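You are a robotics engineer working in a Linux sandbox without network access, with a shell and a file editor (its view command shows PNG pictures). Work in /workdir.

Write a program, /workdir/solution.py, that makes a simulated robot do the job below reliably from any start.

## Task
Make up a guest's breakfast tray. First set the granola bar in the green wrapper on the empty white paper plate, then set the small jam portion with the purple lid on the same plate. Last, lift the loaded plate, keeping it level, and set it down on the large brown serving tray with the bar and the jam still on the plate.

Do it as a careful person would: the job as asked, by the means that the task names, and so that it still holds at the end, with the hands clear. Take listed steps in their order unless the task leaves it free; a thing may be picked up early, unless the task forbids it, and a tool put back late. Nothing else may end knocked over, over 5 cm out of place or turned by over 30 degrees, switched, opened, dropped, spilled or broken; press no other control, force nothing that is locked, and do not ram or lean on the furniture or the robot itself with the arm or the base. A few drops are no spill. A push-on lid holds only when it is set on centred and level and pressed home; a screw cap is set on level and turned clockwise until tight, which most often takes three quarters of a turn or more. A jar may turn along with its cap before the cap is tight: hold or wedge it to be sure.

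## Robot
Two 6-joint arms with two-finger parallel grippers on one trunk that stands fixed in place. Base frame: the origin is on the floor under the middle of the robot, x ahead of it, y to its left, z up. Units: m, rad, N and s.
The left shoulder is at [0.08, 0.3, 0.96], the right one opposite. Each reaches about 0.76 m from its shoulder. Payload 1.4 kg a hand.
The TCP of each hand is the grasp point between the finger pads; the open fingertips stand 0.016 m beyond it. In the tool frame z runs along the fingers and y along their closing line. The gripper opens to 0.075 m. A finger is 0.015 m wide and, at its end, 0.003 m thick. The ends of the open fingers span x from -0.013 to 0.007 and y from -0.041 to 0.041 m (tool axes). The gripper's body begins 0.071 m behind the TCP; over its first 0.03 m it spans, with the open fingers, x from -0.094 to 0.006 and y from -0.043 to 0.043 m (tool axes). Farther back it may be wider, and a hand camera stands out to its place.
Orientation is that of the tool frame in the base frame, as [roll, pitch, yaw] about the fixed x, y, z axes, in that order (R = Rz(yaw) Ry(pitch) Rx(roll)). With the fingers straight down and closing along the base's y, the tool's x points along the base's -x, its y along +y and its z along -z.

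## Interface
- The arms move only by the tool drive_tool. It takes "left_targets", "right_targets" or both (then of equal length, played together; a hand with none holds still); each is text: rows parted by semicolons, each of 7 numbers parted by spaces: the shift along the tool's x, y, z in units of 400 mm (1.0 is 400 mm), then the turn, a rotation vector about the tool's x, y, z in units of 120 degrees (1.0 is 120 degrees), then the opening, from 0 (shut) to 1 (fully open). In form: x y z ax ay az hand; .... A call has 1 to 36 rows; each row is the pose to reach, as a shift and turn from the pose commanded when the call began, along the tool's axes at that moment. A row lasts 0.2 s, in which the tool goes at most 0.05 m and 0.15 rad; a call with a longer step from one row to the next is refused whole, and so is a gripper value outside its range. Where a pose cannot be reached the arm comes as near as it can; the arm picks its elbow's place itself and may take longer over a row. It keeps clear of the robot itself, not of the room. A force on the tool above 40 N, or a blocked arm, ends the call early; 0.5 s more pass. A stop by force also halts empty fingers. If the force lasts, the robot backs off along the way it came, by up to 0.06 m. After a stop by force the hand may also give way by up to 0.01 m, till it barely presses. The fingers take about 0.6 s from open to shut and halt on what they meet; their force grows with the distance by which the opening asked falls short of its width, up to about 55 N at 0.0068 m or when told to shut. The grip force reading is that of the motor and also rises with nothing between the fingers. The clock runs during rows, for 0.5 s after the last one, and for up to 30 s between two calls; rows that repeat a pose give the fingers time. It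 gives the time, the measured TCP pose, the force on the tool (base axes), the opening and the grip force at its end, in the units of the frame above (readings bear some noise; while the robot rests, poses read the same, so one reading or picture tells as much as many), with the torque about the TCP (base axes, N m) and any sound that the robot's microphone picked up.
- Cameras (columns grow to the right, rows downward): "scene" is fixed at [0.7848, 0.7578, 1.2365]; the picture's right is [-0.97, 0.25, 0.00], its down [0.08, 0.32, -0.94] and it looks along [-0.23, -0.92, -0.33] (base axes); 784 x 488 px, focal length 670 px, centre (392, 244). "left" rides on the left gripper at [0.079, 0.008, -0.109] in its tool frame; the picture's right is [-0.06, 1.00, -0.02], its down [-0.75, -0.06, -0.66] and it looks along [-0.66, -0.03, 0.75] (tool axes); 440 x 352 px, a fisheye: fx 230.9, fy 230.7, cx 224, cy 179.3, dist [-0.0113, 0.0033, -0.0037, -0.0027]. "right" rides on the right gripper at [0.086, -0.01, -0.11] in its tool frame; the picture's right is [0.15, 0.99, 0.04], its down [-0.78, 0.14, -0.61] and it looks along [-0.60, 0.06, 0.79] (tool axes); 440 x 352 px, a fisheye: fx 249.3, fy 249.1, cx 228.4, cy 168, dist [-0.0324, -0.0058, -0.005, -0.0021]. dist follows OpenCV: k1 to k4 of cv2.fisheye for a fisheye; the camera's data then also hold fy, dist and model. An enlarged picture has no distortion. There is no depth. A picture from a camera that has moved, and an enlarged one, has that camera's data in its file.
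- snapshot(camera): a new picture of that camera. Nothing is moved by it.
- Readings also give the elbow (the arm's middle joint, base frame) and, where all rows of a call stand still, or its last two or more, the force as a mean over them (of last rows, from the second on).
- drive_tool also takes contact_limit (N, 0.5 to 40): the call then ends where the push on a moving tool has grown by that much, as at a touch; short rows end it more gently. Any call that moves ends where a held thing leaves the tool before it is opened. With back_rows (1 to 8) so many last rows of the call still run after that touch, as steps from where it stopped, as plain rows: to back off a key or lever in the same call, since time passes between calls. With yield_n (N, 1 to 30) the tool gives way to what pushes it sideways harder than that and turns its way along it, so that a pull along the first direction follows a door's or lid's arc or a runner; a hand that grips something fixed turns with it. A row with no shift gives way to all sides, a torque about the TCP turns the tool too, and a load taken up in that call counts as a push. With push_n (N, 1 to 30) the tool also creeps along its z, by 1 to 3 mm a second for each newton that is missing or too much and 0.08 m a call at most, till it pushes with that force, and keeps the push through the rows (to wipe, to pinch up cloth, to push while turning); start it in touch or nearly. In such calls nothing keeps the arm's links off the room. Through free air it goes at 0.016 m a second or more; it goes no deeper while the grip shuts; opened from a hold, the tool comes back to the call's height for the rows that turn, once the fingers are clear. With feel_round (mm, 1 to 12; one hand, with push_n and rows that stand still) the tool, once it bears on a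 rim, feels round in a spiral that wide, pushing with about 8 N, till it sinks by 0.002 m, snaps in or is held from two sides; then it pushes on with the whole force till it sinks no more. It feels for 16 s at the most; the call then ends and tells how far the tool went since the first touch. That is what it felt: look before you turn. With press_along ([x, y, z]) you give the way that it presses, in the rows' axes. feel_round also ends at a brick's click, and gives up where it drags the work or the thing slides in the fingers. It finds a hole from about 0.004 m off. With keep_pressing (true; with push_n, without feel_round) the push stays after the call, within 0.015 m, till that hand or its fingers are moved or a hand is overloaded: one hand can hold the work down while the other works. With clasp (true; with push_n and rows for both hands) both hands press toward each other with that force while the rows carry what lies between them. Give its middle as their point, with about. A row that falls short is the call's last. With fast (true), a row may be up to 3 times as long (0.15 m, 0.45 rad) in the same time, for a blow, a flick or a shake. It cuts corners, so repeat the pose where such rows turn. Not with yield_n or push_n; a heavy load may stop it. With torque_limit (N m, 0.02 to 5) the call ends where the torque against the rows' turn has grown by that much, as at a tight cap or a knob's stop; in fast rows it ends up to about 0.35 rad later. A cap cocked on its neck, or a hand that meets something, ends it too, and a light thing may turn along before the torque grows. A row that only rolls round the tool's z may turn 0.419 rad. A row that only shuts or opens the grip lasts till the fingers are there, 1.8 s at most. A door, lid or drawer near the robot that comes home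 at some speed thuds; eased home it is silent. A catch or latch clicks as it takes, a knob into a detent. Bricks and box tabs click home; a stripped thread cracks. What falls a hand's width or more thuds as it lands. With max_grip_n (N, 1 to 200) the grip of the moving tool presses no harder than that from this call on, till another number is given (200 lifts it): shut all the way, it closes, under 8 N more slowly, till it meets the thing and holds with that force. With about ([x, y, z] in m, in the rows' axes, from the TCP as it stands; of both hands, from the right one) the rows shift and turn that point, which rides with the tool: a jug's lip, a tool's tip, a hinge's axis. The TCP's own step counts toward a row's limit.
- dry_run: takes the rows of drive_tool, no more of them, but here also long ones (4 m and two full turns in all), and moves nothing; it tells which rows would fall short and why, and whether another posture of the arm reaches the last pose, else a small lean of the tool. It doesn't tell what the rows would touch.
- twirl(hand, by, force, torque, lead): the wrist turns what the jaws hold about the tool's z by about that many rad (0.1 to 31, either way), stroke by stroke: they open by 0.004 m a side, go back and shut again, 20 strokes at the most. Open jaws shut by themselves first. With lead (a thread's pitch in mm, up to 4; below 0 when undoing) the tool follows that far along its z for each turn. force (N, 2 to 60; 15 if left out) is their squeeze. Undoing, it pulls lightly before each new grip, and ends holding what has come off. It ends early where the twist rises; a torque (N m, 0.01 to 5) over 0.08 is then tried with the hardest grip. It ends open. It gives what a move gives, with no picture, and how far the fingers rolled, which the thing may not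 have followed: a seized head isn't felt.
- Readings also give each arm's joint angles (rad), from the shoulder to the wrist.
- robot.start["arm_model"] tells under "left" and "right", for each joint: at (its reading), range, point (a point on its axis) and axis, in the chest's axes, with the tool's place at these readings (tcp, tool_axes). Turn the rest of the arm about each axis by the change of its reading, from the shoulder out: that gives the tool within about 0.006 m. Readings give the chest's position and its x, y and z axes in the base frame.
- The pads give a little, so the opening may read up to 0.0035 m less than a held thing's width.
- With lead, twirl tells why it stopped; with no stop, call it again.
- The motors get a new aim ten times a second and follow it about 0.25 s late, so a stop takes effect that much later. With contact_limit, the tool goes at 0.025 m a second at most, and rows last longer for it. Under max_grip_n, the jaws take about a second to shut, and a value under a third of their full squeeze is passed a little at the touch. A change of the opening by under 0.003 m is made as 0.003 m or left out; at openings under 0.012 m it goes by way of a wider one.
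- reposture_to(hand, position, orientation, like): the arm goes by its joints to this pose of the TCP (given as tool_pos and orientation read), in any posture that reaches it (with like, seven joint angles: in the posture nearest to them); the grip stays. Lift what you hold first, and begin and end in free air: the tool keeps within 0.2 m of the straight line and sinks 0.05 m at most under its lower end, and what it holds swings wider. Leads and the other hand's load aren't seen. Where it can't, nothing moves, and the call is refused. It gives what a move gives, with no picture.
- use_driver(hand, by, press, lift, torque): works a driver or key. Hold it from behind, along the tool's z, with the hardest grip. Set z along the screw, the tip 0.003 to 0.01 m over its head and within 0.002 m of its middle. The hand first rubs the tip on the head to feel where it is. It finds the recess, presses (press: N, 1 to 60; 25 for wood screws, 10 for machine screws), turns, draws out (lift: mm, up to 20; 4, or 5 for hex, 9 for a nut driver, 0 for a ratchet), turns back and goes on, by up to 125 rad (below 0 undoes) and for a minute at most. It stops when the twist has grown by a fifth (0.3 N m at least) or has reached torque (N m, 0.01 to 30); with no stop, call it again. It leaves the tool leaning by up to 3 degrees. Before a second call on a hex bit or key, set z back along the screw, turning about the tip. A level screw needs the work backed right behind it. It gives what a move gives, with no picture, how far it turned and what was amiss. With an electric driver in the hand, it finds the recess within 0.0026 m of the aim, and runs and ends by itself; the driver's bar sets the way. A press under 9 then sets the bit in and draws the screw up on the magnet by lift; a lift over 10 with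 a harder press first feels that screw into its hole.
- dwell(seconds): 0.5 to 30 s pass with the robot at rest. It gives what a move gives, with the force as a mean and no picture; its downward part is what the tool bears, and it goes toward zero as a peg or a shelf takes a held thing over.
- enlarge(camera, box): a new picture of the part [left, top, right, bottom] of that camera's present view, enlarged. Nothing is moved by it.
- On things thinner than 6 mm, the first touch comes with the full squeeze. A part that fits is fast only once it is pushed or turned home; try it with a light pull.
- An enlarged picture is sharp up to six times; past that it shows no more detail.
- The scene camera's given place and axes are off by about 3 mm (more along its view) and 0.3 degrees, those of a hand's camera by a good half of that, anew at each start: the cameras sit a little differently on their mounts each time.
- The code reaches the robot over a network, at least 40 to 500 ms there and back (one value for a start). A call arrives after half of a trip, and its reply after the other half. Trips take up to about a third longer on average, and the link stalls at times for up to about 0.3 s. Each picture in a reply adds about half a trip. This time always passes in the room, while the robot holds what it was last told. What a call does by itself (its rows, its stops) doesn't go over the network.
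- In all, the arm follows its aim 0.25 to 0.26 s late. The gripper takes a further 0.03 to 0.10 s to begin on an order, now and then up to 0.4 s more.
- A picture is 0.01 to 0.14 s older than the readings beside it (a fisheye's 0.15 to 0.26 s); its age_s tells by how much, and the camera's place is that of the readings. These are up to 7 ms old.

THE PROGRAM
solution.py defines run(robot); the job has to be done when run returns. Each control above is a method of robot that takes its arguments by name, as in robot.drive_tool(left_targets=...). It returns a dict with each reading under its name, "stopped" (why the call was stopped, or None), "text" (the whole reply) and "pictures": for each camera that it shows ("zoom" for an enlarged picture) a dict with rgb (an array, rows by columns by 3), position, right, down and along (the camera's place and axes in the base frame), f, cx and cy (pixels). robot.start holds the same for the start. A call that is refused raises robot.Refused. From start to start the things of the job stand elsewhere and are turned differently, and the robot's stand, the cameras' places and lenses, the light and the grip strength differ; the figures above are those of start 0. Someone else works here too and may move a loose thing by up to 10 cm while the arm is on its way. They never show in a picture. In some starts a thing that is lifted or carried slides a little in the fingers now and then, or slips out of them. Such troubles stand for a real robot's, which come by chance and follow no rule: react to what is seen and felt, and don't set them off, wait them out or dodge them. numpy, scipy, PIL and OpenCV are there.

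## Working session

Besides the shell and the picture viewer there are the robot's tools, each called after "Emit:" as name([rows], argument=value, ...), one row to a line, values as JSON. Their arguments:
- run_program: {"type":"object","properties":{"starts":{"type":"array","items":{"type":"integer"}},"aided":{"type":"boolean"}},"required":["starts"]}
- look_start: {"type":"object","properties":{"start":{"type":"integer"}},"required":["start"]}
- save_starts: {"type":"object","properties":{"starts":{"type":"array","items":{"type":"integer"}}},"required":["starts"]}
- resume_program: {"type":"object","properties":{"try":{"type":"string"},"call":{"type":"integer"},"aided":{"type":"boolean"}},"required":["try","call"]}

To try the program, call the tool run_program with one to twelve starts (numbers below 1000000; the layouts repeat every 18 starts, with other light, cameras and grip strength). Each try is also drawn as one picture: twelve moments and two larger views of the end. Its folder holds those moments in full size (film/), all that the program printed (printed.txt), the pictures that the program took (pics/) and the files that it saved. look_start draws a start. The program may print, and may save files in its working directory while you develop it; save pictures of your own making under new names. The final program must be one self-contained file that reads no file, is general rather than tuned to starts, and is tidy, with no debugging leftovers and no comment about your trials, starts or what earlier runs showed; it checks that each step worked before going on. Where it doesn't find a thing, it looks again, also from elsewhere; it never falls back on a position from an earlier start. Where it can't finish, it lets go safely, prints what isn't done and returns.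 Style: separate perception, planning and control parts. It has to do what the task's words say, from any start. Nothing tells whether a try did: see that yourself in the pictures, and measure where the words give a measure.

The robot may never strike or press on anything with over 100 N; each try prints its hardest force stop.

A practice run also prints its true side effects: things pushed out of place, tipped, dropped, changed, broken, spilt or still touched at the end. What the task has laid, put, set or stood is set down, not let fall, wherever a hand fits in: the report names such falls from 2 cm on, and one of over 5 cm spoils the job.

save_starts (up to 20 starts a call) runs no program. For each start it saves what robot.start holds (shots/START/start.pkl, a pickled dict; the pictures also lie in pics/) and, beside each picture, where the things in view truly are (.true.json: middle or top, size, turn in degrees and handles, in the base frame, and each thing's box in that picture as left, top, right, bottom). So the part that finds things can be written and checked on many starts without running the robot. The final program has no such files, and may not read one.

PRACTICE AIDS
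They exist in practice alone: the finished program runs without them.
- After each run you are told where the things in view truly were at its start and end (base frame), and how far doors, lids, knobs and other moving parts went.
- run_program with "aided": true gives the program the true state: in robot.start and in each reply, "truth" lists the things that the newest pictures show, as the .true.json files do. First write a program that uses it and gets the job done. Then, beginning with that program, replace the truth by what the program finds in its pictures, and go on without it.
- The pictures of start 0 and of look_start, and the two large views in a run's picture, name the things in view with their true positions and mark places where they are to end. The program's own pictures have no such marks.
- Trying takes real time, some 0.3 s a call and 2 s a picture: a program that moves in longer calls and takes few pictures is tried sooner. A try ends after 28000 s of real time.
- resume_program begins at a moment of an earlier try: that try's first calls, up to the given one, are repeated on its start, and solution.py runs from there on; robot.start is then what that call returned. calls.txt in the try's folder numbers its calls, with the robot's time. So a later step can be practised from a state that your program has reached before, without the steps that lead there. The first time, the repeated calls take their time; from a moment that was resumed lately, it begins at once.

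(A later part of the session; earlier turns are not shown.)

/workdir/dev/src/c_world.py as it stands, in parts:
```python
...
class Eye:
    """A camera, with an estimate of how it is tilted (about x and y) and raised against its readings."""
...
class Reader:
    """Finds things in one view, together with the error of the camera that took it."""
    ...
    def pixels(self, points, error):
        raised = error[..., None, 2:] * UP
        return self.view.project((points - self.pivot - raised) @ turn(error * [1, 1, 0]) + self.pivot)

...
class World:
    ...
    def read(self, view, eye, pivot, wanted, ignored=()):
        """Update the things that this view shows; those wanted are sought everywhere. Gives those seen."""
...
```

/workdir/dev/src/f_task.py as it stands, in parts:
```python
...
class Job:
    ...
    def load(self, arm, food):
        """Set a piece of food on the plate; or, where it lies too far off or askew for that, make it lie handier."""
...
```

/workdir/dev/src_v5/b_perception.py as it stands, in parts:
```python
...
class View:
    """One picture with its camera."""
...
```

```bash
cd /workdir/dev && cat src/d_planning.py; cat x16.py; cat mk.sh; cat ed.py; cat ev.sh
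```

```text
# ======================================================================================
# Planning
# ======================================================================================

PAD = np.array([0.0005, 0.0, 0.009])    # where the fingertips meet a low thing, in tool axes
CARRY_HEIGHT = 0.033                    # just over the rims and the food, so that nothing can fall far
HEADROOM = 0.048                        # how high over a grip the hand has to reach for that
CAMERA_RADIUS = 0.013
LEAST_SLACK = 0.005                     # an elbow that gets straighter than this may snap through
FINGER_SKIN = np.array([[x, y, 0.016 - back]
                        for back in (0, 0.007, 0.015, 0.025, 0.037, 0.05, 0.063)
                        for x in np.linspace(0.007, -0.004 - 0.7 * back, 3)
                        for y in (0, 0.003 + 0.4 * back)])
FINGER_ROOT = np.array([[x, y, z] for x, y in ((0.007, 0.028), (-0.02, 0.028), (-0.05, 0.028), (-0.094, 0.012))
                        for z in (-0.05, -0.065)])
RIM_PITCH = 28 * DEG                    # the slope of the plate's wall, along which the fingers pinch it
LOADED_DROOP = 2 * DEG                  # how far the wrist gives under the plate
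LEAST_PITCH = 24 * DEG                  # any flatter, and the wrist would touch down before the plate
RIM_BITE = 0.02
RIM_OPENING = 0.026
RELEASE = 0.011                         # how far the fingers open to let go of food
BARRED = 1000                           # the cost from which a pose is ruled out


def hand_axes(yaw, lean, side_tilt=0.0):
    """Fingers down and closing across `yaw`, then leaned so that they point along it. Takes stacks."""
    yaw, lean, side_tilt = (np.asarray(a, float)[..., None] for a in (yaw, lean, side_tilt))
    return turn(yaw * UP) @ turn(side_tilt * AHEAD) @ turn(-lean * LEFT) @ FINGERS_DOWN


def grid(*ranges):
    return [a.ravel() for a in np.meshgrid(*ranges, indexing="ij")]


def both_fingers(corners, R, opening):
    """Points of both fingers from the TCP, for stacks of tool axes and openings."""
    one = corners + np.asarray(opening)[..., None, None] / 2 * LEFT
    return np.concatenate([one, one * [1, -1, 1]], axis=-2) @ np.swapaxes(R, -1, -2)


def shortfall(value, wanted):
    """0 where a value has the wanted size, growing to 1 where it is zero."""
    return np.maximum(1 - value / wanted, 0) ** 2


def way_down(landing):
    """The hand poses in which to carry the plate to a landing, and in which to touch down there.

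    A plate that has sagged in the pinch is level only with the wrist low: it goes higher, and lands far side first.
    """
    too_flat = max(LEAST_PITCH - np.arcsin(-landing.R[2, 2]), 0)
    return landing.shifted((CARRY_HEIGHT - TRAY_FLOOR + 0.04 * too_flat) * UP), landing.dipped(too_flat, landing.p)


@dataclass
class Grasp:
    """A hand pose with the opening to come in with. A hold that is not firm only serves to shift a thing."""
    pose: Pose
    opening: float
    held: Pose              # the thing in tool axes, once it is held: x along the fingers, z up
    size: np.ndarray        # its size along those axes
    firm: bool

    @property
    def corners(self):
        return self.size * list(product((-0.5, 0.5), (-0.5, 0.5), (0, 1)))


class Planner:
    """Chooses hand poses for one arm by rating many candidates."""

    def __init__(self, world, kinematics, eye, camera_in_tool):
        self.world, self.kinematics, self.eye, self.camera = world, kinematics, eye, camera_in_tool

    def slack(self, p, R):
        read = self.eye.as_read(Pose(p, R))
        return self.kinematics.slack(read.p, read.R)

    def outward(self, place):
        return bearing(place - self.kinematics.base)

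    def lookout(self, yaw, distance=0.42):
        """A high pose from which the hand's camera overlooks the counter in this direction."""
        base = np.array([*self.kinematics.base[:2], self.world.counter + 0.18])
        return Pose(base + distance * heading(yaw), hand_axes(yaw, 32 * DEG))

    def carried(self, pose, grasp):
        """The pose over this one that holds food at carrying height."""
        lowest = (pose @ grasp.held)(grasp.corners)[:, 2].min()
        return pose.shifted((self.world.counter + CARRY_HEIGHT - lowest) * UP)

    def short_of(self, goal, grasp):
        """From where to look before setting food down. A leaning hand comes more upright, which raises its camera."""
        lean = np.arctan2(span(goal.R[:, 2]), -goal.R[2, 2])
        upright = goal.dipped(np.clip(lean - 30 * DEG, 0, 0.014 / grasp.size[0]), goal.p)
        return self.carried(upright, grasp).shifted(-0.045 * np.cross(goal.R[:, 1], UP))

    def gap(self, points, things):
        """The least distance from each set of points to these things."""
        gaps = [np.ones(points.shape[:-2])]
        for thing in things:
            if thing.state is not None:
                inset = self.world.inset(thing, points)
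                top = thing.place[2] + thing.size[2]
                if thing.polarity:
                    top = np.where(inset > 0, self.world.ground(points, [thing]), top)
                apart = np.stack([-inset, points[..., 2] - top], axis=-1)
                gaps.append((span(np.maximum(apart, 0)) + np.minimum(apart.max(axis=-1), 0)).min(axis=-1))
        return np.min(gaps, axis=0)

    def camera_gap(self, p, R, things):
        lens = (p + R @ self.camera)[:, None]
        return np.minimum(self.gap(lens, things), lens[:, 0, 2] - self.world.counter) - CAMERA_RADIUS

    def lean_for_plate(self):
        """The least lean at which the hand reaches the middle of the plate."""
        leans = np.arange(0, 48, 2) * DEG
        R = hand_axes(self.outward(self.world.plate.place), leans)
        reached = self.slack(self.world.plate.place + 0.012 * UP - R @ PAD, R) > 0.008
        return leans[reached][0] if reached.any() else leans[-1]

    def approach(self, food, present=None):
        """How to lay hands on a piece of food, or None. Prefers the present grasp."""
        far = span(food.place - self.kinematics.base) > 0.63
        grasp = self.pick(food, present and present.pose.R)
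        if grasp is None or far and (not grasp.firm or present is not None and present.opening == 0):
            return self.hook(food) or grasp
        return grasp

    def pick(self, food, present=None):
        """The best way to take a piece of food by two opposite sides, or None. Prefers the present tool axes."""
        world = self.world
        size = food.size * food.state[SCALE]
        quarter, skew, lean, side_tilt, part = grid(
            range(0, 4, 1 if size[0] < FULL_OPENING - 0.015 else 2), np.arange(-45, 46, 5) * DEG,
            np.arange(-18, 52, 3) * DEG, np.array([-5, 0, 5]) * DEG, np.linspace(-0.3, 0.3, 7))
        length, width = size[quarter % 2], size[1 - quarter % 2]
        way, offset = food.state[YAW] + quarter * np.pi / 2, part * length
        R = hand_axes(way + skew, lean, side_tilt)
        p = food.place + offset[:, None] * heading(way) - R @ PAD + 0.008 * UP
        slack = np.minimum(self.slack(p, R), self.slack(p + HEADROOM * UP, R) + 0.012)
        upright = np.maximum(self.lean_for_plate() - lean, 0)
        firm = (upright < 13 * DEG) & (np.abs(part) < 0.21) & (np.abs(skew) < 21 * DEG)
        cost = ((skew / (12 * DEG)) ** 2 + (side_tilt / (4 * DEG)) ** 2 + 6 * shortfall(slack, 0.015)
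                + ((lean - 30 * DEG) / (30 * DEG)) ** 2 + (part / 0.2) ** 2 + 1.5 * (quarter % 2)
                + np.where(firm, (offset / 0.012) ** 2 + (upright / (6 * DEG)) ** 2, 12))
        if present is not None:
            cost += np.minimum(angle_between(present, R) / (15 * DEG), 2)
        best = [k for k in np.argsort(cost) if slack[k] > LEAST_SLACK][:1500]
        if not best:
            return None
        k, play = grid(best, [0.014, 0.026, 0.04])
        p, R, opening = p[k], R[k], np.minimum(width[k] + play, FULL_OPENING)
        fingers = both_fingers(FINGER_SKIN, R, opening)
        p[:, 2] = food.place[2] - fingers[..., 2].min(axis=1)
        fingers += p[:, None]
        others = [t for t in (world.bar, world.jam, world.plate, world.tray) if t is not food and t.state is not None]
        beside = [t for t in others if not (t.polarity and world.inset(t, food.place) > 0)]
        own, near, lens = self.gap(fingers, [food]), self.gap(fingers, beside), self.camera_gap(p, R, others)
        total = (cost[k] + 6 * shortfall(own, 0.012) + 6 * shortfall(near, 0.01) + 6 * shortfall(lens, 0.014)
                 + 10 * play + BARRED * ((own < 0.003) | (lens < 0.003)))
        choice = total.argmin()
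        trace("pick", food.name, "cost", total[choice], "skew/lean/side", np.array([skew, lean, side_tilt])[:, k[choice]] / DEG, "off", offset[k[choice]], "need", self.lean_for_plate() / DEG, "slack", slack[k[choice]], "gaps", np.array([own, near, lens])[:, choice].round(3), "open", opening[choice], firm[k[choice]])  #DBG
        if total[choice] >= BARRED:
            return None
        pose, k = Pose(p[choice], R[choice]), k[choice]
        yaw = way[k] + skew[k]
        squared = Pose(food.place + offset[k] * (heading(way[k]) - heading(yaw)), turn(yaw * UP))
        return Grasp(pose, opening[choice], pose.inverse() @ squared, np.array([length[k], width[k], size[2]]), firm[k])

    def hook(self, food):
        """For food too far off to grasp: the shut fingers on their side, over its far edge or on its top. Or None."""
        size, yaw = food.size * food.state[SCALE], self.outward(food.place)
        lean, beyond = grid(np.arange(41, 66, 2) * DEG, np.arange(-0.05, 0.07, 0.003))
        R = hand_axes(yaw, lean) @ turn(-np.pi / 2 * UP)
        spot = food.place + size[2] * UP + beyond[:, None] * heading(yaw)
        p = spot + 0.003 * UP - R @ FINGERTIP.mean(axis=0)
        slack, inset = self.slack(p, R), self.world.inset(food, spot)
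        far_edge = beyond[inset > 0].max()
        cost = (((beyond - far_edge - 0.012) / 0.008) ** 2 + lean / (5 * DEG) + 4 * shortfall(slack, 0.012)
                + BARRED * ((slack < LEAST_SLACK) | ((beyond < 0) & (inset < 0.006))))
        choice = cost.argmin()
        trace("hook", cost[choice], lean[choice] / DEG, beyond[choice] - far_edge, slack[choice])  #DBG
        if cost[choice] >= BARRED:
            return None
        pose = Pose(p[choice], R[choice])
        return Grasp(pose, 0.0, pose.inverse() @ Pose(food.place, turn(yaw * UP)), size, False)

    def set_aside(self, food, grasp):
        """The hand pose that leaves badly held food on the counter close by, lying handier for the next grasp.

        It comes no nearer to the counter's front edge than it or the plate's middle is already.
        """
        world = self.world
        steps = np.arange(-0.09, 0.091, 0.01)
        dx, dy, part = grid(steps, steps, np.linspace(0, 1, 5))
        shift = np.c_[dx, dy, 0 * dx]
        start = grasp.pose @ grasp.held
        spot = start.p + shift
        swing = wrap(self.outward(food.place) - bearing(start.R[:, 0]))
        R = turn(part[:, None] * swing * UP) @ grasp.pose.R
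        p = spot - R @ grasp.held.p
        way = start.p + 0.005 * UP + np.linspace(0.5, 1, 3)[:, None] * shift[:, None]
        room = self.gap(way, {*world.food, world.plate, world.tray} - {food}) - grasp.size[0] / 2
        cost = (((span(spot - self.kinematics.base) - 0.56) / 0.04) ** 2 + (span(shift) / 0.05) ** 2
                + ((1 - part) * swing / (15 * DEG)) ** 2
                + 20 * shortfall(room, 0.025) + 20 * shortfall(self.slack(p, R), 0.01)
                + BARRED * (spot[:, 0] < min(start.p[0], world.plate.place[0]) - 0.001))
        choice = cost.argmin()
        trace("aside", cost[choice], shift[choice], part[choice] * swing / DEG)  #DBG
        return Pose(p[choice], R[choice])

    def drag(self, food, grasp):
        """The way along which to slide hooked food: into the plate's well, if it lies on its wall."""
        if self.world.lies_on(food, self.world.plate):
            return 0.5 * (self.world.plate.place - food.place) * [1, 1, 0]
        return self.set_aside(food, grasp).p - grasp.pose.p

    def set_down(self, food, grasp, present=None):
        """The hand pose that sets a held piece of food in the plate's well, beside the other piece, or None.

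        The first piece goes off the middle to leave room.
        """
        world, plate = self.world, self.world.plate
        other = world.jam if food is world.bar else world.bar
        held, (length, width, _) = grasp.held, grasp.size
        steps = np.arange(-0.048, 0.049, 0.006)
        dx, dy, swing, tip = grid(steps, steps, np.arange(-48, 49, 8) * DEG, np.arange(-3, 16, 3) * DEG)
        yaw = self.outward(plate.place) + swing
        R = hand_axes(yaw, np.arctan2(-held.R[0, 2], -held.R[2, 2]) + tip)
        spot = plate.place + np.c_[dx, dy, np.full(len(dx), PLATE_FLOOR)]
        p = spot - R @ held.p
        slack = self.slack(p, R)
        keep = (slack > LEAST_SLACK) & (np.hypot(dx, dy) < 0.05)
        if not keep.any():
            return None
        dx, dy, swing, tip, yaw, R, p, slack = (a[keep] for a in (dx, dy, swing, tip, yaw, R, p, slack))
        edge = np.array(list(product(np.linspace(-0.5, 0.5, 5) * length, np.linspace(-0.5, 0.5, 3) * width, [0.005])))
        edge = p[:, None] + held(edge) @ np.swapaxes(R, 1, 2)
        fingers = p[:, None] + both_fingers(FINGER_SKIN, R, width + RELEASE)
        tips = p[:, None] + both_fingers(FINGERTIP, R, width + RELEASE)
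        extent = np.maximum(span(edge - plate.place).max(axis=1), span(tips - plate.place).max(axis=1) + 0.012)
        overhang = np.maximum(extent - PLATE_WELL + 0.004, 0)
        near = self.gap(np.concatenate([edge, fingers], axis=1), [other])
        lens = self.camera_gap(p, R, [other, plate, world.tray])
        cost = ((overhang / 0.006) ** 2 + (tip / (5 * DEG)) ** 2 + (swing / (40 * DEG)) ** 2
                + (dx ** 2 + dy ** 2) / 0.04 ** 2 + 5 * shortfall(slack, 0.015) + 20 * shortfall(near, 0.01)
                + 6 * shortfall(lens, 0.014) + BARRED * (lens < 0.002))
        if other.state is None or world.inset(plate, other.place) < 0:
            cost += 10 * shortfall(np.abs(dy * np.cos(yaw) - dx * np.sin(yaw)), 0.032)
        if present is not None:
            cost += np.minimum(span(p - present.p) / 0.02, 1) + angle_between(present.R, R) / (20 * DEG)
        choice = cost.argmin()
        trace("place", food.name, "cost", cost[choice], "d", np.array([dx, dy])[:, choice], "swing/tip", np.array([swing, tip])[:, choice] / DEG, "slack/over/near/lens", np.array([slack, overhang, near, lens])[:, choice].round(3))  #DBG
        return Pose(p[choice], R[choice]) if cost[choice] < BARRED else None

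    def rim_grip(self, present=None):
        """The pose in which the open fingers straddle the plate's rim, and the way in; or None."""
        world, plate = self.world, self.world.plate
        swing, roll = grid(np.arange(-60, 61, 5) * DEG, [-np.pi / 2, np.pi / 2])
        yaw = self.outward(plate.place) + swing
        tilt = turn([*plate.state[TILT_X:], 0])
        inward = heading(yaw) @ tilt.T
        R = tilt @ hand_axes(yaw, np.pi / 2 - RIM_PITCH) @ turn(roll[:, None] * UP)
        p = plate.place + PLATE_HEIGHT * tilt[:, 2] - PLATE_RADIUS * inward - R @ [-0.002, 0, 0.016 - RIM_BITE]
        fingers = both_fingers(np.concatenate([FINGER_SKIN, FINGER_ROOT]), R, RIM_OPENING)
        lowest = ((p[:, None] + both_fingers(FINGERTIP, R, RIM_OPENING) - plate.place) @ tilt[:, 2]).min(axis=1)
        p += (0.003 - lowest)[:, None] * tilt[:, 2]
        slack = np.minimum(self.slack(p + HEADROOM * UP, R), self.slack(p - 0.05 * inward, R))
        way_in = np.concatenate([(p - back * inward)[:, None] + fingers for back in (0, 0.02, 0.04)], axis=1)
        near = self.gap(way_in, [world.tray])
        food = self.gap(p[:, None] + fingers - 0.01 * UP, [world.bar, world.jam])
        cost = ((swing / (40 * DEG)) ** 2 + (yaw / (40 * DEG)) ** 2 + 5 * shortfall(slack, 0.02)
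                + 8 * shortfall(near, 0.012) + 8 * shortfall(food, 0.008) + BARRED * (slack < LEAST_SLACK))
        if present is not None:
            cost += angle_between(present, R) / (15 * DEG)
        choice = cost.argmin()
        trace("rim", cost[choice], "yaw/roll", np.array([yaw, roll])[:, choice] / DEG, np.array([slack, near, food])[:, choice])  #DBG
        return (Pose(p[choice], R[choice]), inward[choice]) if cost[choice] < BARRED else None

    def landing(self, held, present=None):
        """The hand pose that sets the held plate level on the tray with the fingers clear of its rim, or None.

        `held` is the plate's pose in tool axes.
        """
        tray = self.world.tray
        steps = np.arange(-0.08, 0.081, 0.008)
        dx, dy, swing = grid(steps, steps, np.arange(-60, 61, 5) * DEG)
        yaw = self.outward(tray.place) + swing
        R = turn(yaw[:, None] * UP) @ turn(-LOADED_DROOP * LEFT) @ turn(-bearing(held.R[2]) * UP) @ held.R.T
        spot = tray.place + np.c_[dx, dy, np.full(len(dx), TRAY_FLOOR)]
        p = spot - R @ held.p
        slack = np.minimum(self.slack(p + HEADROOM * UP, R), self.slack(p - 0.04 * R[:, :, 2], R))
        room = self.world.inset(tray, spot) - PLATE_RADIUS
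        fingers = p[:, None] + both_fingers(np.concatenate([FINGER_SKIN, FINGER_ROOT]), R, RIM_OPENING)
        low = fingers[..., 2] < tray.place[2] + tray.size[2] + 0.002
        inside = np.where(low, self.world.inset(tray, fingers) - TRAY_WALL / 2, 1).min(axis=1)
        cost = ((dx ** 2 + dy ** 2) / 0.025 ** 2 + (swing / (40 * DEG)) ** 2 + 5 * shortfall(slack, 0.02)
                + 30 * shortfall(room, 0.035) + np.minimum(2 * shortfall(inside, 0.01), 2)
                + BARRED * ((slack < LEAST_SLACK) | (room < 0.005)))
        if present is not None:
            cost += np.minimum(span(p - present.p) / 0.02, 1) + angle_between(present.R, R) / (40 * DEG)
        choice = cost.argmin()
        trace("landing", cost[choice], np.array([dx, dy, slack, room, inside])[:, choice], swing[choice] / DEG)  #DBG
        return Pose(p[choice], R[choice]) if cost[choice] < BARRED else None




def _carry(self, arm, food, grasp, _plain=Job.carry_to_plate):
    w = self.world
    if food is w.jam and not DEBUG.get("faked") and FAKE(self.robot):
        DEBUG["faked"] = True
        w.bar.state[:2] = 2 * w.plate.state[:2] - w.bar.state[:2]
        look = self.look
        self.look = lambda arm, wanted, ignored=(), grasp=None: look(arm, wanted, w.food, grasp)
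        goal = _plain(self, arm, food, grasp)
        self.look = look
        return goal
    return _plain(self, arm, food, grasp)


FAKE = lambda robot: int(robot.start["left_tool_pos"][0] * 1e4 + .5) % 2
Job.carry_to_plate = _carry


def _serve(self, arm, _plain=Job.serve):
    DEBUG.setdefault("home", self.world.plate.place.copy())
    _plain(self, arm)


Job.serve = _serve


def run(robot):
    job = Job(robot)
    try:
        job.carry_out()
        job.survey = lambda: None
        tray, watch_tray = job.world.tray, job.watch_tray
        for k in range(3):
            arm = job.last_arm
            trace("== BACK")
            grip = job.face_plate(arm)
            if not grip:
                break
            job.pinch_rim(arm, *grip)
            real, job.watch_tray = tray.state.copy(), lambda follow: None
            tray.state[:3] = DEBUG["home"]
            job.put_plate(arm, arm.pose.inverse() @ job.world.plate.pose)
            job.draw_out(arm)
            tray.state, job.watch_tray, job.steps_done = real, watch_tray, 0
            for a in job.arms:
                a.seen.clear()
            job.carry_out()
            print("cycle", k, "ok")
    except Unfinished as e:
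        print("Stopped", e)
#!/bin/bash
# mk.sh extra.py : debug build ; mk.sh final : clean build
cd /workdir/dev
if [ "$1" = final ]; then cat src/[a-f]_*.py | grep -v '#DBG$' > ../solution.py; else cat src/*.py "$@" > ../solution.py; fi
python3 chk.py $([ "$1" = final ] && echo all)
def sub(path, old, new, count=1):
    path='/workdir/dev/src/'+path
    s=open(path).read(); assert old in s, (path, old); open(path,'w').write(s.replace(old,new,count))
def between(path, a, b, new):
    path='/workdir/dev/src/'+path
    s=open(path).read(); i=s.index(a); j=s.index(b,i) if b else len(s); open(path,'w').write(s[:i]+new+s[j:])
#!/bin/bash
# compact events
for d in "$@"; do echo -n "${d##*/}: "; grep -E "^(==|aside|REPO)|stopped" $d/notes.txt | sed -E 's/granola | portion|paper //g; s/^== //; s/ left//; s/^aside.*/ASIDE/; s/^[lr] t ([0-9.]+).*stopped/STOP@\1/' | cut -c1-60 | tr '\n' ';'; echo; done
```

```bash
cd /workdir && python3 - <<'E'
import glob,re,numpy as np
res={'granola bar':[], 'jam portion':[]}
for d in sorted(glob.glob('runs/0[6-8]*/')):
    for f in glob.glob(d+'**/notes.txt',recursive=True):
        cur=None
        for l in open(f):
            if l.startswith('=='):
                cur=l[7:].strip() if l.startswith('== put') else None
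            if l.startswith('touched') and cur in res:
                v=[float(x) for x in re.findall(r'-?\d+\.?\d*(?:e-?\d+)?',l)]
                res[cur].append((v[2],f)); cur=None
for k,v in res.items():
    a=np.array([x[0] for x in v]); print(k,len(a),np.percentile(a,[0,5,25,50,75,95,99,100]).round(1))
    print(sorted(v)[-10:])
E
ls runs | tail -12; cat dev/src/y_debug.py; cat dev/chk.py
```

```text
granola bar 75 [-8.6 -4.4 -2.2  0.   2.6  7.6 16.4 16.9]
[(4.8769, 'runs/080_start40/notes.txt'), (5.1272, 'runs/076_start149/notes.txt'), (5.7313, 'runs/073_start129/notes.txt'), (6.5133, 'runs/082_start140/notes.txt'), (6.5653, 'runs/082_start137/notes.txt'), (7.0686, 'runs/079_start40/notes.txt'), (8.7487, 'runs/082_start216/notes.txt'), (12.9591, 'runs/074_start216/notes.txt'), (16.2832, 'runs/073_start216/notes.txt'), (16.8566, 'runs/079_start216/notes.txt')]
jam portion 76 [-8.  -7.1 -3.1  0.3  2.7  8.7 14.9 17.8]
[(4.4062, 'runs/073_start216/notes.txt'), (4.9287, 'runs/081_start149/notes.txt'), (5.2305, 'runs/076_start149/notes.txt'), (5.5242, 'runs/082_start216/notes.txt'), (8.7148, 'runs/078_start149/notes.txt'), (8.7296, 'runs/081_start128/notes.txt'), (8.7872, 'runs/082_start130/notes.txt'), (9.704, 'runs/082_start40/notes.txt'), (13.8868, 'runs/080_start128/notes.txt'), (17.8023, 'runs/082_start216/notes.txt')]
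081_start28
081_start38
081_start40
081_start43
082_start128
082_start130
082_start137
082_start140
082_start216
082_start28
082_start38
082_start40
import pickle, copy
DEBUG = {"n": 0, "save": True, "ims": [], "lines": []}


def trace(*a):
    line = " ".join(f"{x:.4g}" if isinstance(x, (float, np.floating)) else
                    np.array2string(x, precision=4, suppress_small=True, max_line_width=300) if isinstance(x, np.ndarray) else str(x) for x in a)
    DEBUG["lines"].append(line)
    if DEBUG["save"]:
        with open("notes.txt", "a") as f:
            print(line, file=f)


def record(world, reader, wanted, ignored, loose):
    im = reader.view.data["rgb"][..., ::-1].copy()
    edge = cv2.morphologyEx(reader.view.hidden, cv2.MORPH_GRADIENT, np.ones((2, 2), np.uint8)) > 0
    im[edge] = (255, 160, 0)
    for s in reader.found:
        px = reader.outline(s, reader.eye.error)
        if s.thing.polarity:
            for u in silhouette(px):
                cv2.circle(im, tuple(int(round(x)) for x in np.clip(u, -999, 2999)), 1, (0, 0, 255), -1)
        else:
            cv2.polylines(im, [cv2.convexHull(np.rint(px).astype(np.int32))], True, (0, 255, 255), 1)
    DEBUG["n"] += 1
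    cv2.putText(im, f"{DEBUG['n']} {reader.eye.name}", (4, im.shape[0] - 6), 0, .6, (0, 255, 0), 2)
    trace("LOOK", DEBUG["n"], reader.eye.name, "err", reader.eye.error * [1 / DEG, 1 / DEG, 1e3], "+-", np.sqrt(np.diag(reader.eye.doubt)) * [1 / DEG, 1 / DEG, 1e3],
          *[x for s in reader.found for x in ("|", s.thing.name, (s.state * [1, 1, 1, 1 / DEG, 1, 1 / DEG, 1 / DEG]).round(3))])
    DEBUG["ims"].append(im)
    if DEBUG["save"]:
        cv2.imwrite(f"look{DEBUG['n']:02d}.jpg", im)
        pickle.dump(dict(pic=reader.view.data, hidden=reader.view.hidden, pivot=reader.pivot, before=DEBUG["before"],
                         after={s.thing.name: s.state for s in reader.found}, error=reader.eye.error,
                         wanted=[t.name for t in wanted], ignored=[t.name for t in ignored], held=loose), open(f"look{DEBUG['n']:02d}.pkl", "wb"))


def tell(robot, tag):
    for t in robot.snapshot(camera="scene").get("truth") or []:
        if t["name"] in ("granola bar", "paper plate", "jam portion"):
            trace("TRUTH", tag, t["name"], t["centre"], "yaw", t["yaw"], "tilt", t["tilt"], t["foot_top_z"])


def watch(robot, tag):
    if robot.start.get("truth"):
        r = robot.snapshot(camera="scene")
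        trace("WATCH", tag, *[f"| {t['name'].split()[1][:4]} {t['centre']} y{t['yaw']:.0f} t{t['tilt']}" for t in r.get("truth") or []
                              if t["name"] in ("granola bar", "paper plate", "jam portion", "serving tray")])


def closeup(robot, P, name, half=0.16):
    if not robot.start.get("truth"):
        return
    DEBUG["c"] = DEBUG.get("c", 0) + 1
    name = f"{DEBUG['c']:02d}{name}"
    v = View(robot.start["pictures"]["scene"])
    u = v.project(P)
    h = v.focal[0] * half / np.linalg.norm(P - v.camera.p) * np.array([1, .62])
    u = np.clip(u, h, v.size - h)
    r = robot.enlarge(camera="scene", box=[int(x) for x in (*(u - h), *(u + h))])
    cv2.imwrite(f"close_{name}.jpg", r["pictures"]["zoom"]["rgb"][..., ::-1])
    trace("TRUTH", name, *[f"| {t['name'].split()[1][:4]} {t['centre']} y{t['yaw']:.0f} t{t['tilt']}" for t in r.get("truth") or []
                           if t["name"] in ("granola bar", "paper plate", "jam portion", "serving tray")])



def _read(self, view, eye, *a, _plain=World.read, **k):
    DEBUG["before"] = copy.deepcopy(dict(counter=self.counter, eye=(eye.name, eye.error, eye.doubt),
                                         things={t.name: (t.state, t.scale_doubt) for t in (self.plate, self.tray, *self.food)}))
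    return _plain(self, view, eye, *a, **k)


World.read = _read
import dis,builtins,types,sys,re
src=open('/workdir/solution.py').read(); code=compile(src,'s','exec'); g={}; exec(code,g)
used=set();attrs=set()
def walk(c):
    for i in dis.get_instructions(c):
        if i.opname=='LOAD_GLOBAL' and i.argval not in g and not hasattr(builtins,i.argval): print('UNDEFINED',i.argval,c.co_name)
    for k in c.co_consts:
        if isinstance(k,types.CodeType): walk(k)
walk(code)
if len(sys.argv)>1:
    for n in sorted(set(g)|set(re.findall(r'def (\w+)',src))|set(re.findall(r'self\.(\w+)',src))):
        if not n.startswith('__') and len(re.findall(r'\b'+n+r'\b',src))<2: print('UNUSED',n)
```

```bash
cd /workdir && for s in 40 130; do echo == $s; grep -n -E "^(==|LOOK|touched|granola bar \[|jam portion \[)" runs/082_start$s/notes.txt | tail -42 | cut -c1-260; done; ls runs/082_start40 | head -80; cat dev/t21.py | head -50
```

```text
== 40
256:== put plate
259:LOOK 23 scene err [-0.4012  0.2025 -1.078 ] +- [0.1026 0.1485 1.3603] | tray [   0.735   -0.335    0.868 -100.557    0.992    0.       0.   ]
279:LOOK 24 hand err [0. 0. 0.] +- [0.2 0.2 1. ] | plate [  0.564  -0.154   0.924   1.484   1.    -12.663  26.985]
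285:LOOK 25 scene err [-0.441   0.222  -0.9458] +- [0.0928 0.1379 1.2905] | tray [   0.734   -0.337    0.868 -100.437    0.993    0.       0.   ]
304:LOOK 26 hand err [0. 0. 0.] +- [0.2 0.2 1. ] | plate [ 0.624 -0.315  0.932  0.698  1.     0.225 24.672]
308:LOOK 27 scene err [-0.4407  0.2251 -1.0978] +- [0.089  0.1303 1.1885] | tray [   0.735   -0.336    0.868 -100.485    0.994    0.       0.   ]
318:touched [ 3.5037  0.4794 -2.5192]
333:jam portion [ 0.7594 -0.319   0.8795] misfit 3.11 off 1.557 [32.  12.5]
334:jam portion [ 0.7594 -0.319   0.8795] misfit 0.4407 off 0.3034 [32.  12.5]
335:jam portion [ 0.7594 -0.319   0.8795] misfit 3.083 off 0.521 [32.  12.5]
337:LOOK 28 right err [ 4.0176 -0.5016  2.2146] +- [0.4578 0.3507 2.35  ] | plate [ 0.726 -0.306  0.878  0.     1.002  0.113 -0.17 ] | tray [  0.724  -0.315   0.868 -96.896   0.989   0.      0.   ] | jam portion [ 0.727 -0.319  0.882 93.627  1.067  0.419 -0.27
343:jam portion [ 0.7764 -0.3309  0.8795] misfit 1.913 off 0.8714 [28.   14.25]
344:jam portion [ 0.7764 -0.3309  0.8795] misfit 0.3254 off 0.2959 [28.   14.25]
346:LOOK 29 right err [3.6514 0.4709 2.0963] +- [0.3928 0.2689 2.278 ] | plate [ 0.739 -0.301  0.878  0.     1.002 -0.048 -0.301] | tray [  0.738  -0.31    0.868 -96.147   0.991   0.      0.   ] | jam portion [ 0.74  -0.322  0.883 95.124  1.066 -0.28   0.228]
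352:granola bar [ 0.7521 -0.3461  0.8807] misfit 13.63 off 3.939 [14.25 15.5 ]
353:granola bar [ 0.7521 -0.3461  0.8807] misfit 14.9 off 3.936 [14.25 15.5 ]
354:jam portion [ 0.7532 -0.2959  0.8795] misfit 2.922 off 1.162 [28.25 11.  ]
355:jam portion [ 0.7532 -0.2959  0.8795] misfit 0.8663 off 0.3984 [28.25 11.  ]
357:LOOK 30 right err [ 3.935  -1.6646  3.3688] +- [0.3847 0.3306 2.8421] | plate [ 0.715 -0.302  0.878  0.     1.003  0.377 -0.159] | tray [  0.715  -0.312   0.868 -96.405   0.993   0.      0.   ] | jam portion [ 0.719 -0.306  0.882 94.693  1.067  0.796  0.03
363:LOOK 31 right err [ 4.1235  0.5974 -8.5598] +- [0.7293 0.4688 5.185 ] | plate [ 0.737 -0.283  0.877  0.     1.001  0.442 -0.456] | tray [  0.742  -0.299   0.868 -96.523   0.998   0.      0.   ]
369:LOOK 32 right err [ 4.9538 -2.4697  8.6928] +- [0.9259 0.6197 6.6826] | plate [ 0.727 -0.284  0.876  0.     1.     0.318 -0.303] | tray [  0.717  -0.298   0.868 -97.484   0.999   0.      0.   ]
376:granola bar [ 0.7125 -0.312   0.8807] misfit 8.186 off 2.08 [14.25  7.5 ]
377:granola bar [ 0.7125 -0.312   0.8807] misfit 6.985 off 2.073 [14.25  7.5 ]
378:jam portion [ 0.7712 -0.3821  0.8795] misfit 0.9533 off 0.4408 [21.25  8.25]
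379:jam portion [ 0.7712 -0.3821  0.8795] misfit 2.879 off 1.114 [21.25  8.25]
381:LOOK 33 left err [-2.2875 -3.1747 -3.4254] +- [0.4634 0.5786 5.4123] | plate [ 0.729 -0.299  0.877  0.     1.    -0.635 -0.359] | tray [   0.736   -0.31     0.868 -100.543    0.992    0.       0.   ] | jam portion [  0.713  -0.324   0.891 114.348   1.063  
387:granola bar [ 0.7199 -0.3226  0.8807] misfit 5.654 off 1.505 [15.5   9.75]
388:granola bar [ 0.7199 -0.3226  0.8807] misfit 4.643 off 1.435 [15.5   9.75]
389:jam portion [ 0.7666 -0.4021  0.8795] misfit 1.419 off 0.7197 [18.   7.5]
390:jam portion [ 0.7666 -0.4021  0.8795] misfit 0.4031 off 0.3371 [18.   7.5]
392:LOOK 34 left err [-1.8047 -3.5373 -2.4989] +- [0.3489 0.506  4.6909] | plate [ 0.735 -0.301  0.877  0.     1.    -1.019 -0.472] | tray [  0.74   -0.313   0.868 -99.348   0.994   0.      0.   ] | jam portion [  0.744  -0.371   0.876 107.097   1.062   0.303 
398:granola bar [ 0.7214 -0.3095  0.8807] misfit 7.872 off 1.981 [13.5  8. ]
399:granola bar [ 0.7214 -0.3095  0.8807] misfit 6.682 off 1.957 [13.5  8. ]
400:jam portion [ 0.7864 -0.3732  0.8795] misfit 1.391 off 0.6582 [21.5   8.75]
401:jam portion [ 0.7864 -0.3732  0.8795] misfit 0.9528 off 0.5129 [21.5   8.75]
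403:LOOK 35 left err [-2.0412 -3.151  -1.8469] +- [0.4345 0.3585 4.265 ] | plate [ 0.74  -0.298  0.877  0.     1.001 -0.292 -0.935] | tray [   0.746   -0.31     0.868 -100.73     0.996    0.       0.   ] | jam portion [  0.73   -0.328   0.889 110.319   1.058  
409:LOOK 36 left err [-0.8042 -3.8847 -3.4065] +- [0.5366 0.6215 5.1874] | plate [ 0.737 -0.307  0.877  0.     1.    -0.58  -0.48 ] | tray [  0.74   -0.321   0.868 -99.391   0.996   0.      0.   ]
415:granola bar [ 0.7196 -0.3074  0.8807] misfit 8.085 off 2.019 [13.5  7.5]
416:granola bar [ 0.7196 -0.3074  0.8807] misfit 6.999 off 1.988 [13.5  7.5]
417:jam portion [ 0.7841 -0.3704  0.8795] misfit 1.054 off 0.4792 [21.    8.75]
418:jam portion [ 0.7841 -0.3704  0.8795] misfit 1.356 off 0.6199 [21.    8.75]
420:LOOK 37 left err [-1.7527 -3.5169 -3.9297] +- [0.4977 0.4142 4.8319] | plate [ 0.738 -0.297  0.877  0.     1.001 -0.122 -1.013] | tray [   0.744   -0.31     0.868 -100.678    0.999    0.       0.   ] | jam portion [ 0.731 -0.327  0.888 61.761  1.053 -0.782
== 130
137:granola bar [0.5802 0.0115 0.8778] misfit 0.4358 off 0.2331 [72.25 21.  ]
139:jam portion [0.6659 0.1794 0.8766] misfit 0.578 off 0.3198 [69.5 22. ]
140:jam portion [0.6659 0.1794 0.8766] misfit 6.589 off 2.409 [69.5 22. ]
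142:LOOK 8 left err [ 0.5743 -3.4169  1.2446] +- [0.2614 0.2671 1.1672] | plate [0.593 0.034 0.865 0.    1.    0.    0.   ] | granola bar [  0.583   0.011   0.871 152.147   0.998   0.499   0.209] | jam portion [ 0.663  0.185  0.866 44.242  1.039  0.     0.   ]
153:touched [ 1.548  -0.9525 -0.3768]
160:== put jam portion
167:LOOK 9 left err [-1.7929 -1.9612 -8.2735] +- [0.3647 0.3284 1.054 ] | plate [0.585 0.044 0.865 0.    1.001 0.    0.   ]
174:touched [ 4.8128 -0.8886  8.7872]
185:jam portion [0.5904 0.0089 0.8766] misfit 3.247 off 1.257 [43.   24.75]
186:jam portion [0.5904 0.0089 0.8766] misfit 0.2803 off 0.2972 [43.   24.75]
188:LOOK 10 left err [-1.725  -3.3276 -3.4023] +- [0.4673 0.4244 2.3243] | plate [0.591 0.045 0.865 0.    0.998 0.    0.   ] | jam portion [  0.58    0.015   0.872 103.506   1.046  -0.769  -0.657]
194:granola bar [0.6141 0.0073 0.8778] misfit 14.59 off 3.975 [16.75 18.  ]
195:granola bar [0.6141 0.0073 0.8778] misfit 13.86 off 3.961 [16.75 18.  ]
196:jam portion [ 0.5908 -0.0091  0.8766] misfit 3.045 off 1.261 [32.   21.25]
197:jam portion [ 0.5908 -0.0091  0.8766] misfit 0.421 off 0.2843 [32.   21.25]
199:LOOK 11 left err [-0.8637 -3.7364 -1.985 ] +- [0.4422 0.4491 2.8999] | plate [0.595 0.041 0.865 0.    0.999 0.    0.   ] | jam portion [  0.581   0.001   0.872 104.445   1.049  -0.717  -0.886]
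203:jam portion [0.5976 0.0188 0.8766] misfit 2.971 off 1.191 [38.75 24.  ]
204:jam portion [0.5976 0.0188 0.8766] misfit 0.4958 off 0.3117 [38.75 24.  ]
206:LOOK 12 left err [-1.676  -2.7851 -0.7312] +- [0.4389 0.3972 2.674 ] | plate [0.595 0.049 0.865 0.    0.999 0.    0.   ] | jam portion [  0.585   0.023   0.872 102.866   1.056  -0.253  -0.444]
211:LOOK 13 left err [-1.676  -2.7851 -0.7312] +- [1.0833 1.0671 6.1176]
217:jam portion [0.6035 0.0248 0.8766] misfit 2.969 off 1.186 [31.   22.25]
218:jam portion [0.6035 0.0248 0.8766] misfit 0.3967 off 0.2772 [31.   22.25]
220:LOOK 14 left err [-2.2076 -2.2698 -1.8998] +- [0.7548 0.6251 6.5108] | plate [0.595 0.051 0.865 0.    1.    0.    0.   ] | jam portion [  0.588   0.027   0.872 102.672   1.061   0.195  -0.173]
227:granola bar [0.6059 0.0046 0.8778] misfit 9.968 off 1.693 [22.25 21.  ]
228:granola bar [0.6059 0.0046 0.8778] misfit 11.04 off 1.662 [22.25 21.  ]
229:jam portion [0.5824 0.0442 0.8766] misfit 3.223 off 1.254 [42. 20.]
230:jam portion [0.5824 0.0442 0.8766] misfit 0.2196 off 0.2634 [42. 20.]
232:LOOK 15 right err [2.6407 1.2263 1.1028] +- [0.5155 0.5052 2.9742] | plate [0.582 0.045 0.865 0.    1.    0.    0.   ] | jam portion [  0.572   0.036   0.872 107.591   1.063   0.921   0.182]
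236:jam portion [0.6014 0.0452 0.8766] misfit 4.054 off 1.559 [31.75 22.5 ]
237:jam portion [0.6014 0.0452 0.8766] misfit 0.4135 off 0.288 [31.75 22.5 ]
239:LOOK 16 right err [ 2.1131  1.9245 -1.7114] +- [0.4824 0.3842 3.4607] | plate [0.593 0.055 0.865 0.    1.001 0.    0.   ] | jam portion [  0.587   0.04    0.871 107.096   1.064   0.459   0.382]
243:granola bar [0.5879 0.     0.8778] misfit 17.62 off 4.931 [28.25 23.25]
244:granola bar [0.5879 0.     0.8778] misfit 18.57 off 5.001 [28.25 23.25]
245:jam portion [0.5661 0.0475 0.8766] misfit 3.709 off 1.37 [38.  17.5]
246:jam portion [0.5661 0.0475 0.8766] misfit 1.121 off 0.5232 [38.  17.5]
248:LOOK 17 right err [3.4066 0.4467 3.204 ] +- [0.3998 0.4232 2.9209] | plate [0.57  0.04  0.865 0.    1.    0.    0.   ] | jam portion [  0.558   0.036   0.871 106.212   1.061   0.608   0.106]
252:jam portion [0.5997 0.0466 0.8766] misfit 4.306 off 1.626 [31.75 22.75]
253:jam portion [0.5997 0.0466 0.8766] misfit 0.8526 off 0.3979 [31.75 22.75]
255:LOOK 18 right err [ 2.3835  1.8225 -2.2309] +- [0.5127 0.4009 3.6856] | plate [0.592 0.056 0.865 0.    1.001 0.    0.   ] | jam portion [  0.586   0.041   0.871 107.292   1.061   0.492   0.449]
261:granola bar [0.5716 0.0144 0.8778] misfit 14.22 off 3.931 [19.75 23.25]
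262:granola bar [0.5716 0.0144 0.8778] misfit 16.23 off 4.674 [19.75 23.25]
263:LOOK 19 right err [4.2049 0.0939 6.7419] +- [0.6589 0.796  5.928 ] | plate [0.559 0.051 0.865 0.    0.999 0.    0.   ]
calls.txt
close_01down.jpg
close_02held.jpg
close_03set.jpg
close_04down.jpg
close_05held.jpg
close_06set.jpg
close_07in.jpg
close_08shut.jpg
close_09over.jpg
close_10landed.jpg
close_11out.jpg
film
film.png
look01.jpg
look01.pkl
look02.jpg
look02.pkl
look03.jpg
look03.pkl
look04.jpg
look04.pkl
look05.jpg
look05.pkl
look06.jpg
look06.pkl
look07.jpg
look07.pkl
look08.jpg
look08.pkl
look09.jpg
look09.pkl
look10.jpg
look10.pkl
look11.jpg
look11.pkl
look12.jpg
look12.pkl
look13.jpg
look13.pkl
look14.jpg
look14.pkl
look15.jpg
look15.pkl
look16.jpg
look16.pkl
look17.jpg
look17.pkl
look18.jpg
look18.pkl
look19.jpg
look19.pkl
look20.jpg
look20.pkl
look21.jpg
look21.pkl
look22.jpg
look22.pkl
look23.jpg
look23.pkl
look24.jpg
look24.pkl
look25.jpg
look25.pkl
look26.jpg
look26.pkl
look27.jpg
look27.pkl
look28.jpg
look28.pkl
look29.jpg
look29.pkl
look30.jpg
look30.pkl
look31.jpg
look31.pkl
look32.jpg
look32.pkl
look33.jpg
look33.pkl
import sys, pickle, glob, numpy as np
src = "".join(open(f).read() for f in sorted(glob.glob('src/[a-f]_*.py')))
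exec("\n".join(l for l in src.split("\n") if not l.endswith('#DBG')))
ims=[]
for n in (5,6,7,8,9,10):
    e=pickle.load(open(f'../runs/080_start128/look{n:02d}.pkl','rb'))
    v=View(e['pic']); eye=Eye('l',[1,1,1]); eye.error=e['error']; r=Reader(v,eye,e['pivot'],.866)
    im=cv2.resize(e['pic']['rgb'][...,::-1].copy(),None,fx=3,fy=3,interpolation=cv2.INTER_CUBIC)
    P=e['after']['plate']
    for rel,yaw,c in (((.005,.029),156.5,(0,255,255)),((.003,.019),167,(0,0,255))):
        st=np.array([P[0]+rel[0],P[1]+rel[1],P[2]+.006,yaw*DEG,1,0,0])
        px=r.pixels(placed(bar_shape(),st),eye.error)*3+1
        cv2.polylines(im,[cv2.convexHull(np.rint(px).astype(np.int32))],True,c,1)
    m=np.clip(px.mean(0).astype(int),[250,180],[1070,870])
    ims.append(im[m[1]-180:m[1]+180,m[0]-250:m[0]+250])
cv2.imwrite('m1.png',np.vstack([np.hstack(ims[:3]),np.hstack(ims[3:])]))
```

```bash
cd /workdir/dev && python3 - <<'E'
import pickle,cv2,numpy as np,glob
src = "".join(open(f).read() for f in sorted(glob.glob('src/[a-f]_*.py')))
exec("\n".join(l for l in src.split("\n") if not l.endswith('#DBG')))
ims=[]
for s,n in ((40,28),(40,30),(40,33),(130,10),(130,11),(130,15)):
    e=pickle.load(open(f'../runs/082_start{s}/look{n:02d}.pkl','rb'))
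    v=View(e['pic']); eye=Eye('l',[1,1,1]); eye.error=e['error']; r=Reader(v,eye,e['pivot'],.866)
    im=cv2.resize(e['pic']['rgb'][...,::-1].copy(),None,fx=3,fy=3,interpolation=cv2.INTER_CUBIC)
    m=np.clip((r.pixels(e['after']['plate'][None,:3],eye.error)[0]*3).astype(int),[250,180],[1070,870])
    ims.append(im[m[1]-180:m[1]+180,m[0]-250:m[0]+250])
cv2.imwrite('m1.png',np.vstack([np.hstack(ims[:3]),np.hstack(ims[3:])]))
E
```

```text
(no output)
```

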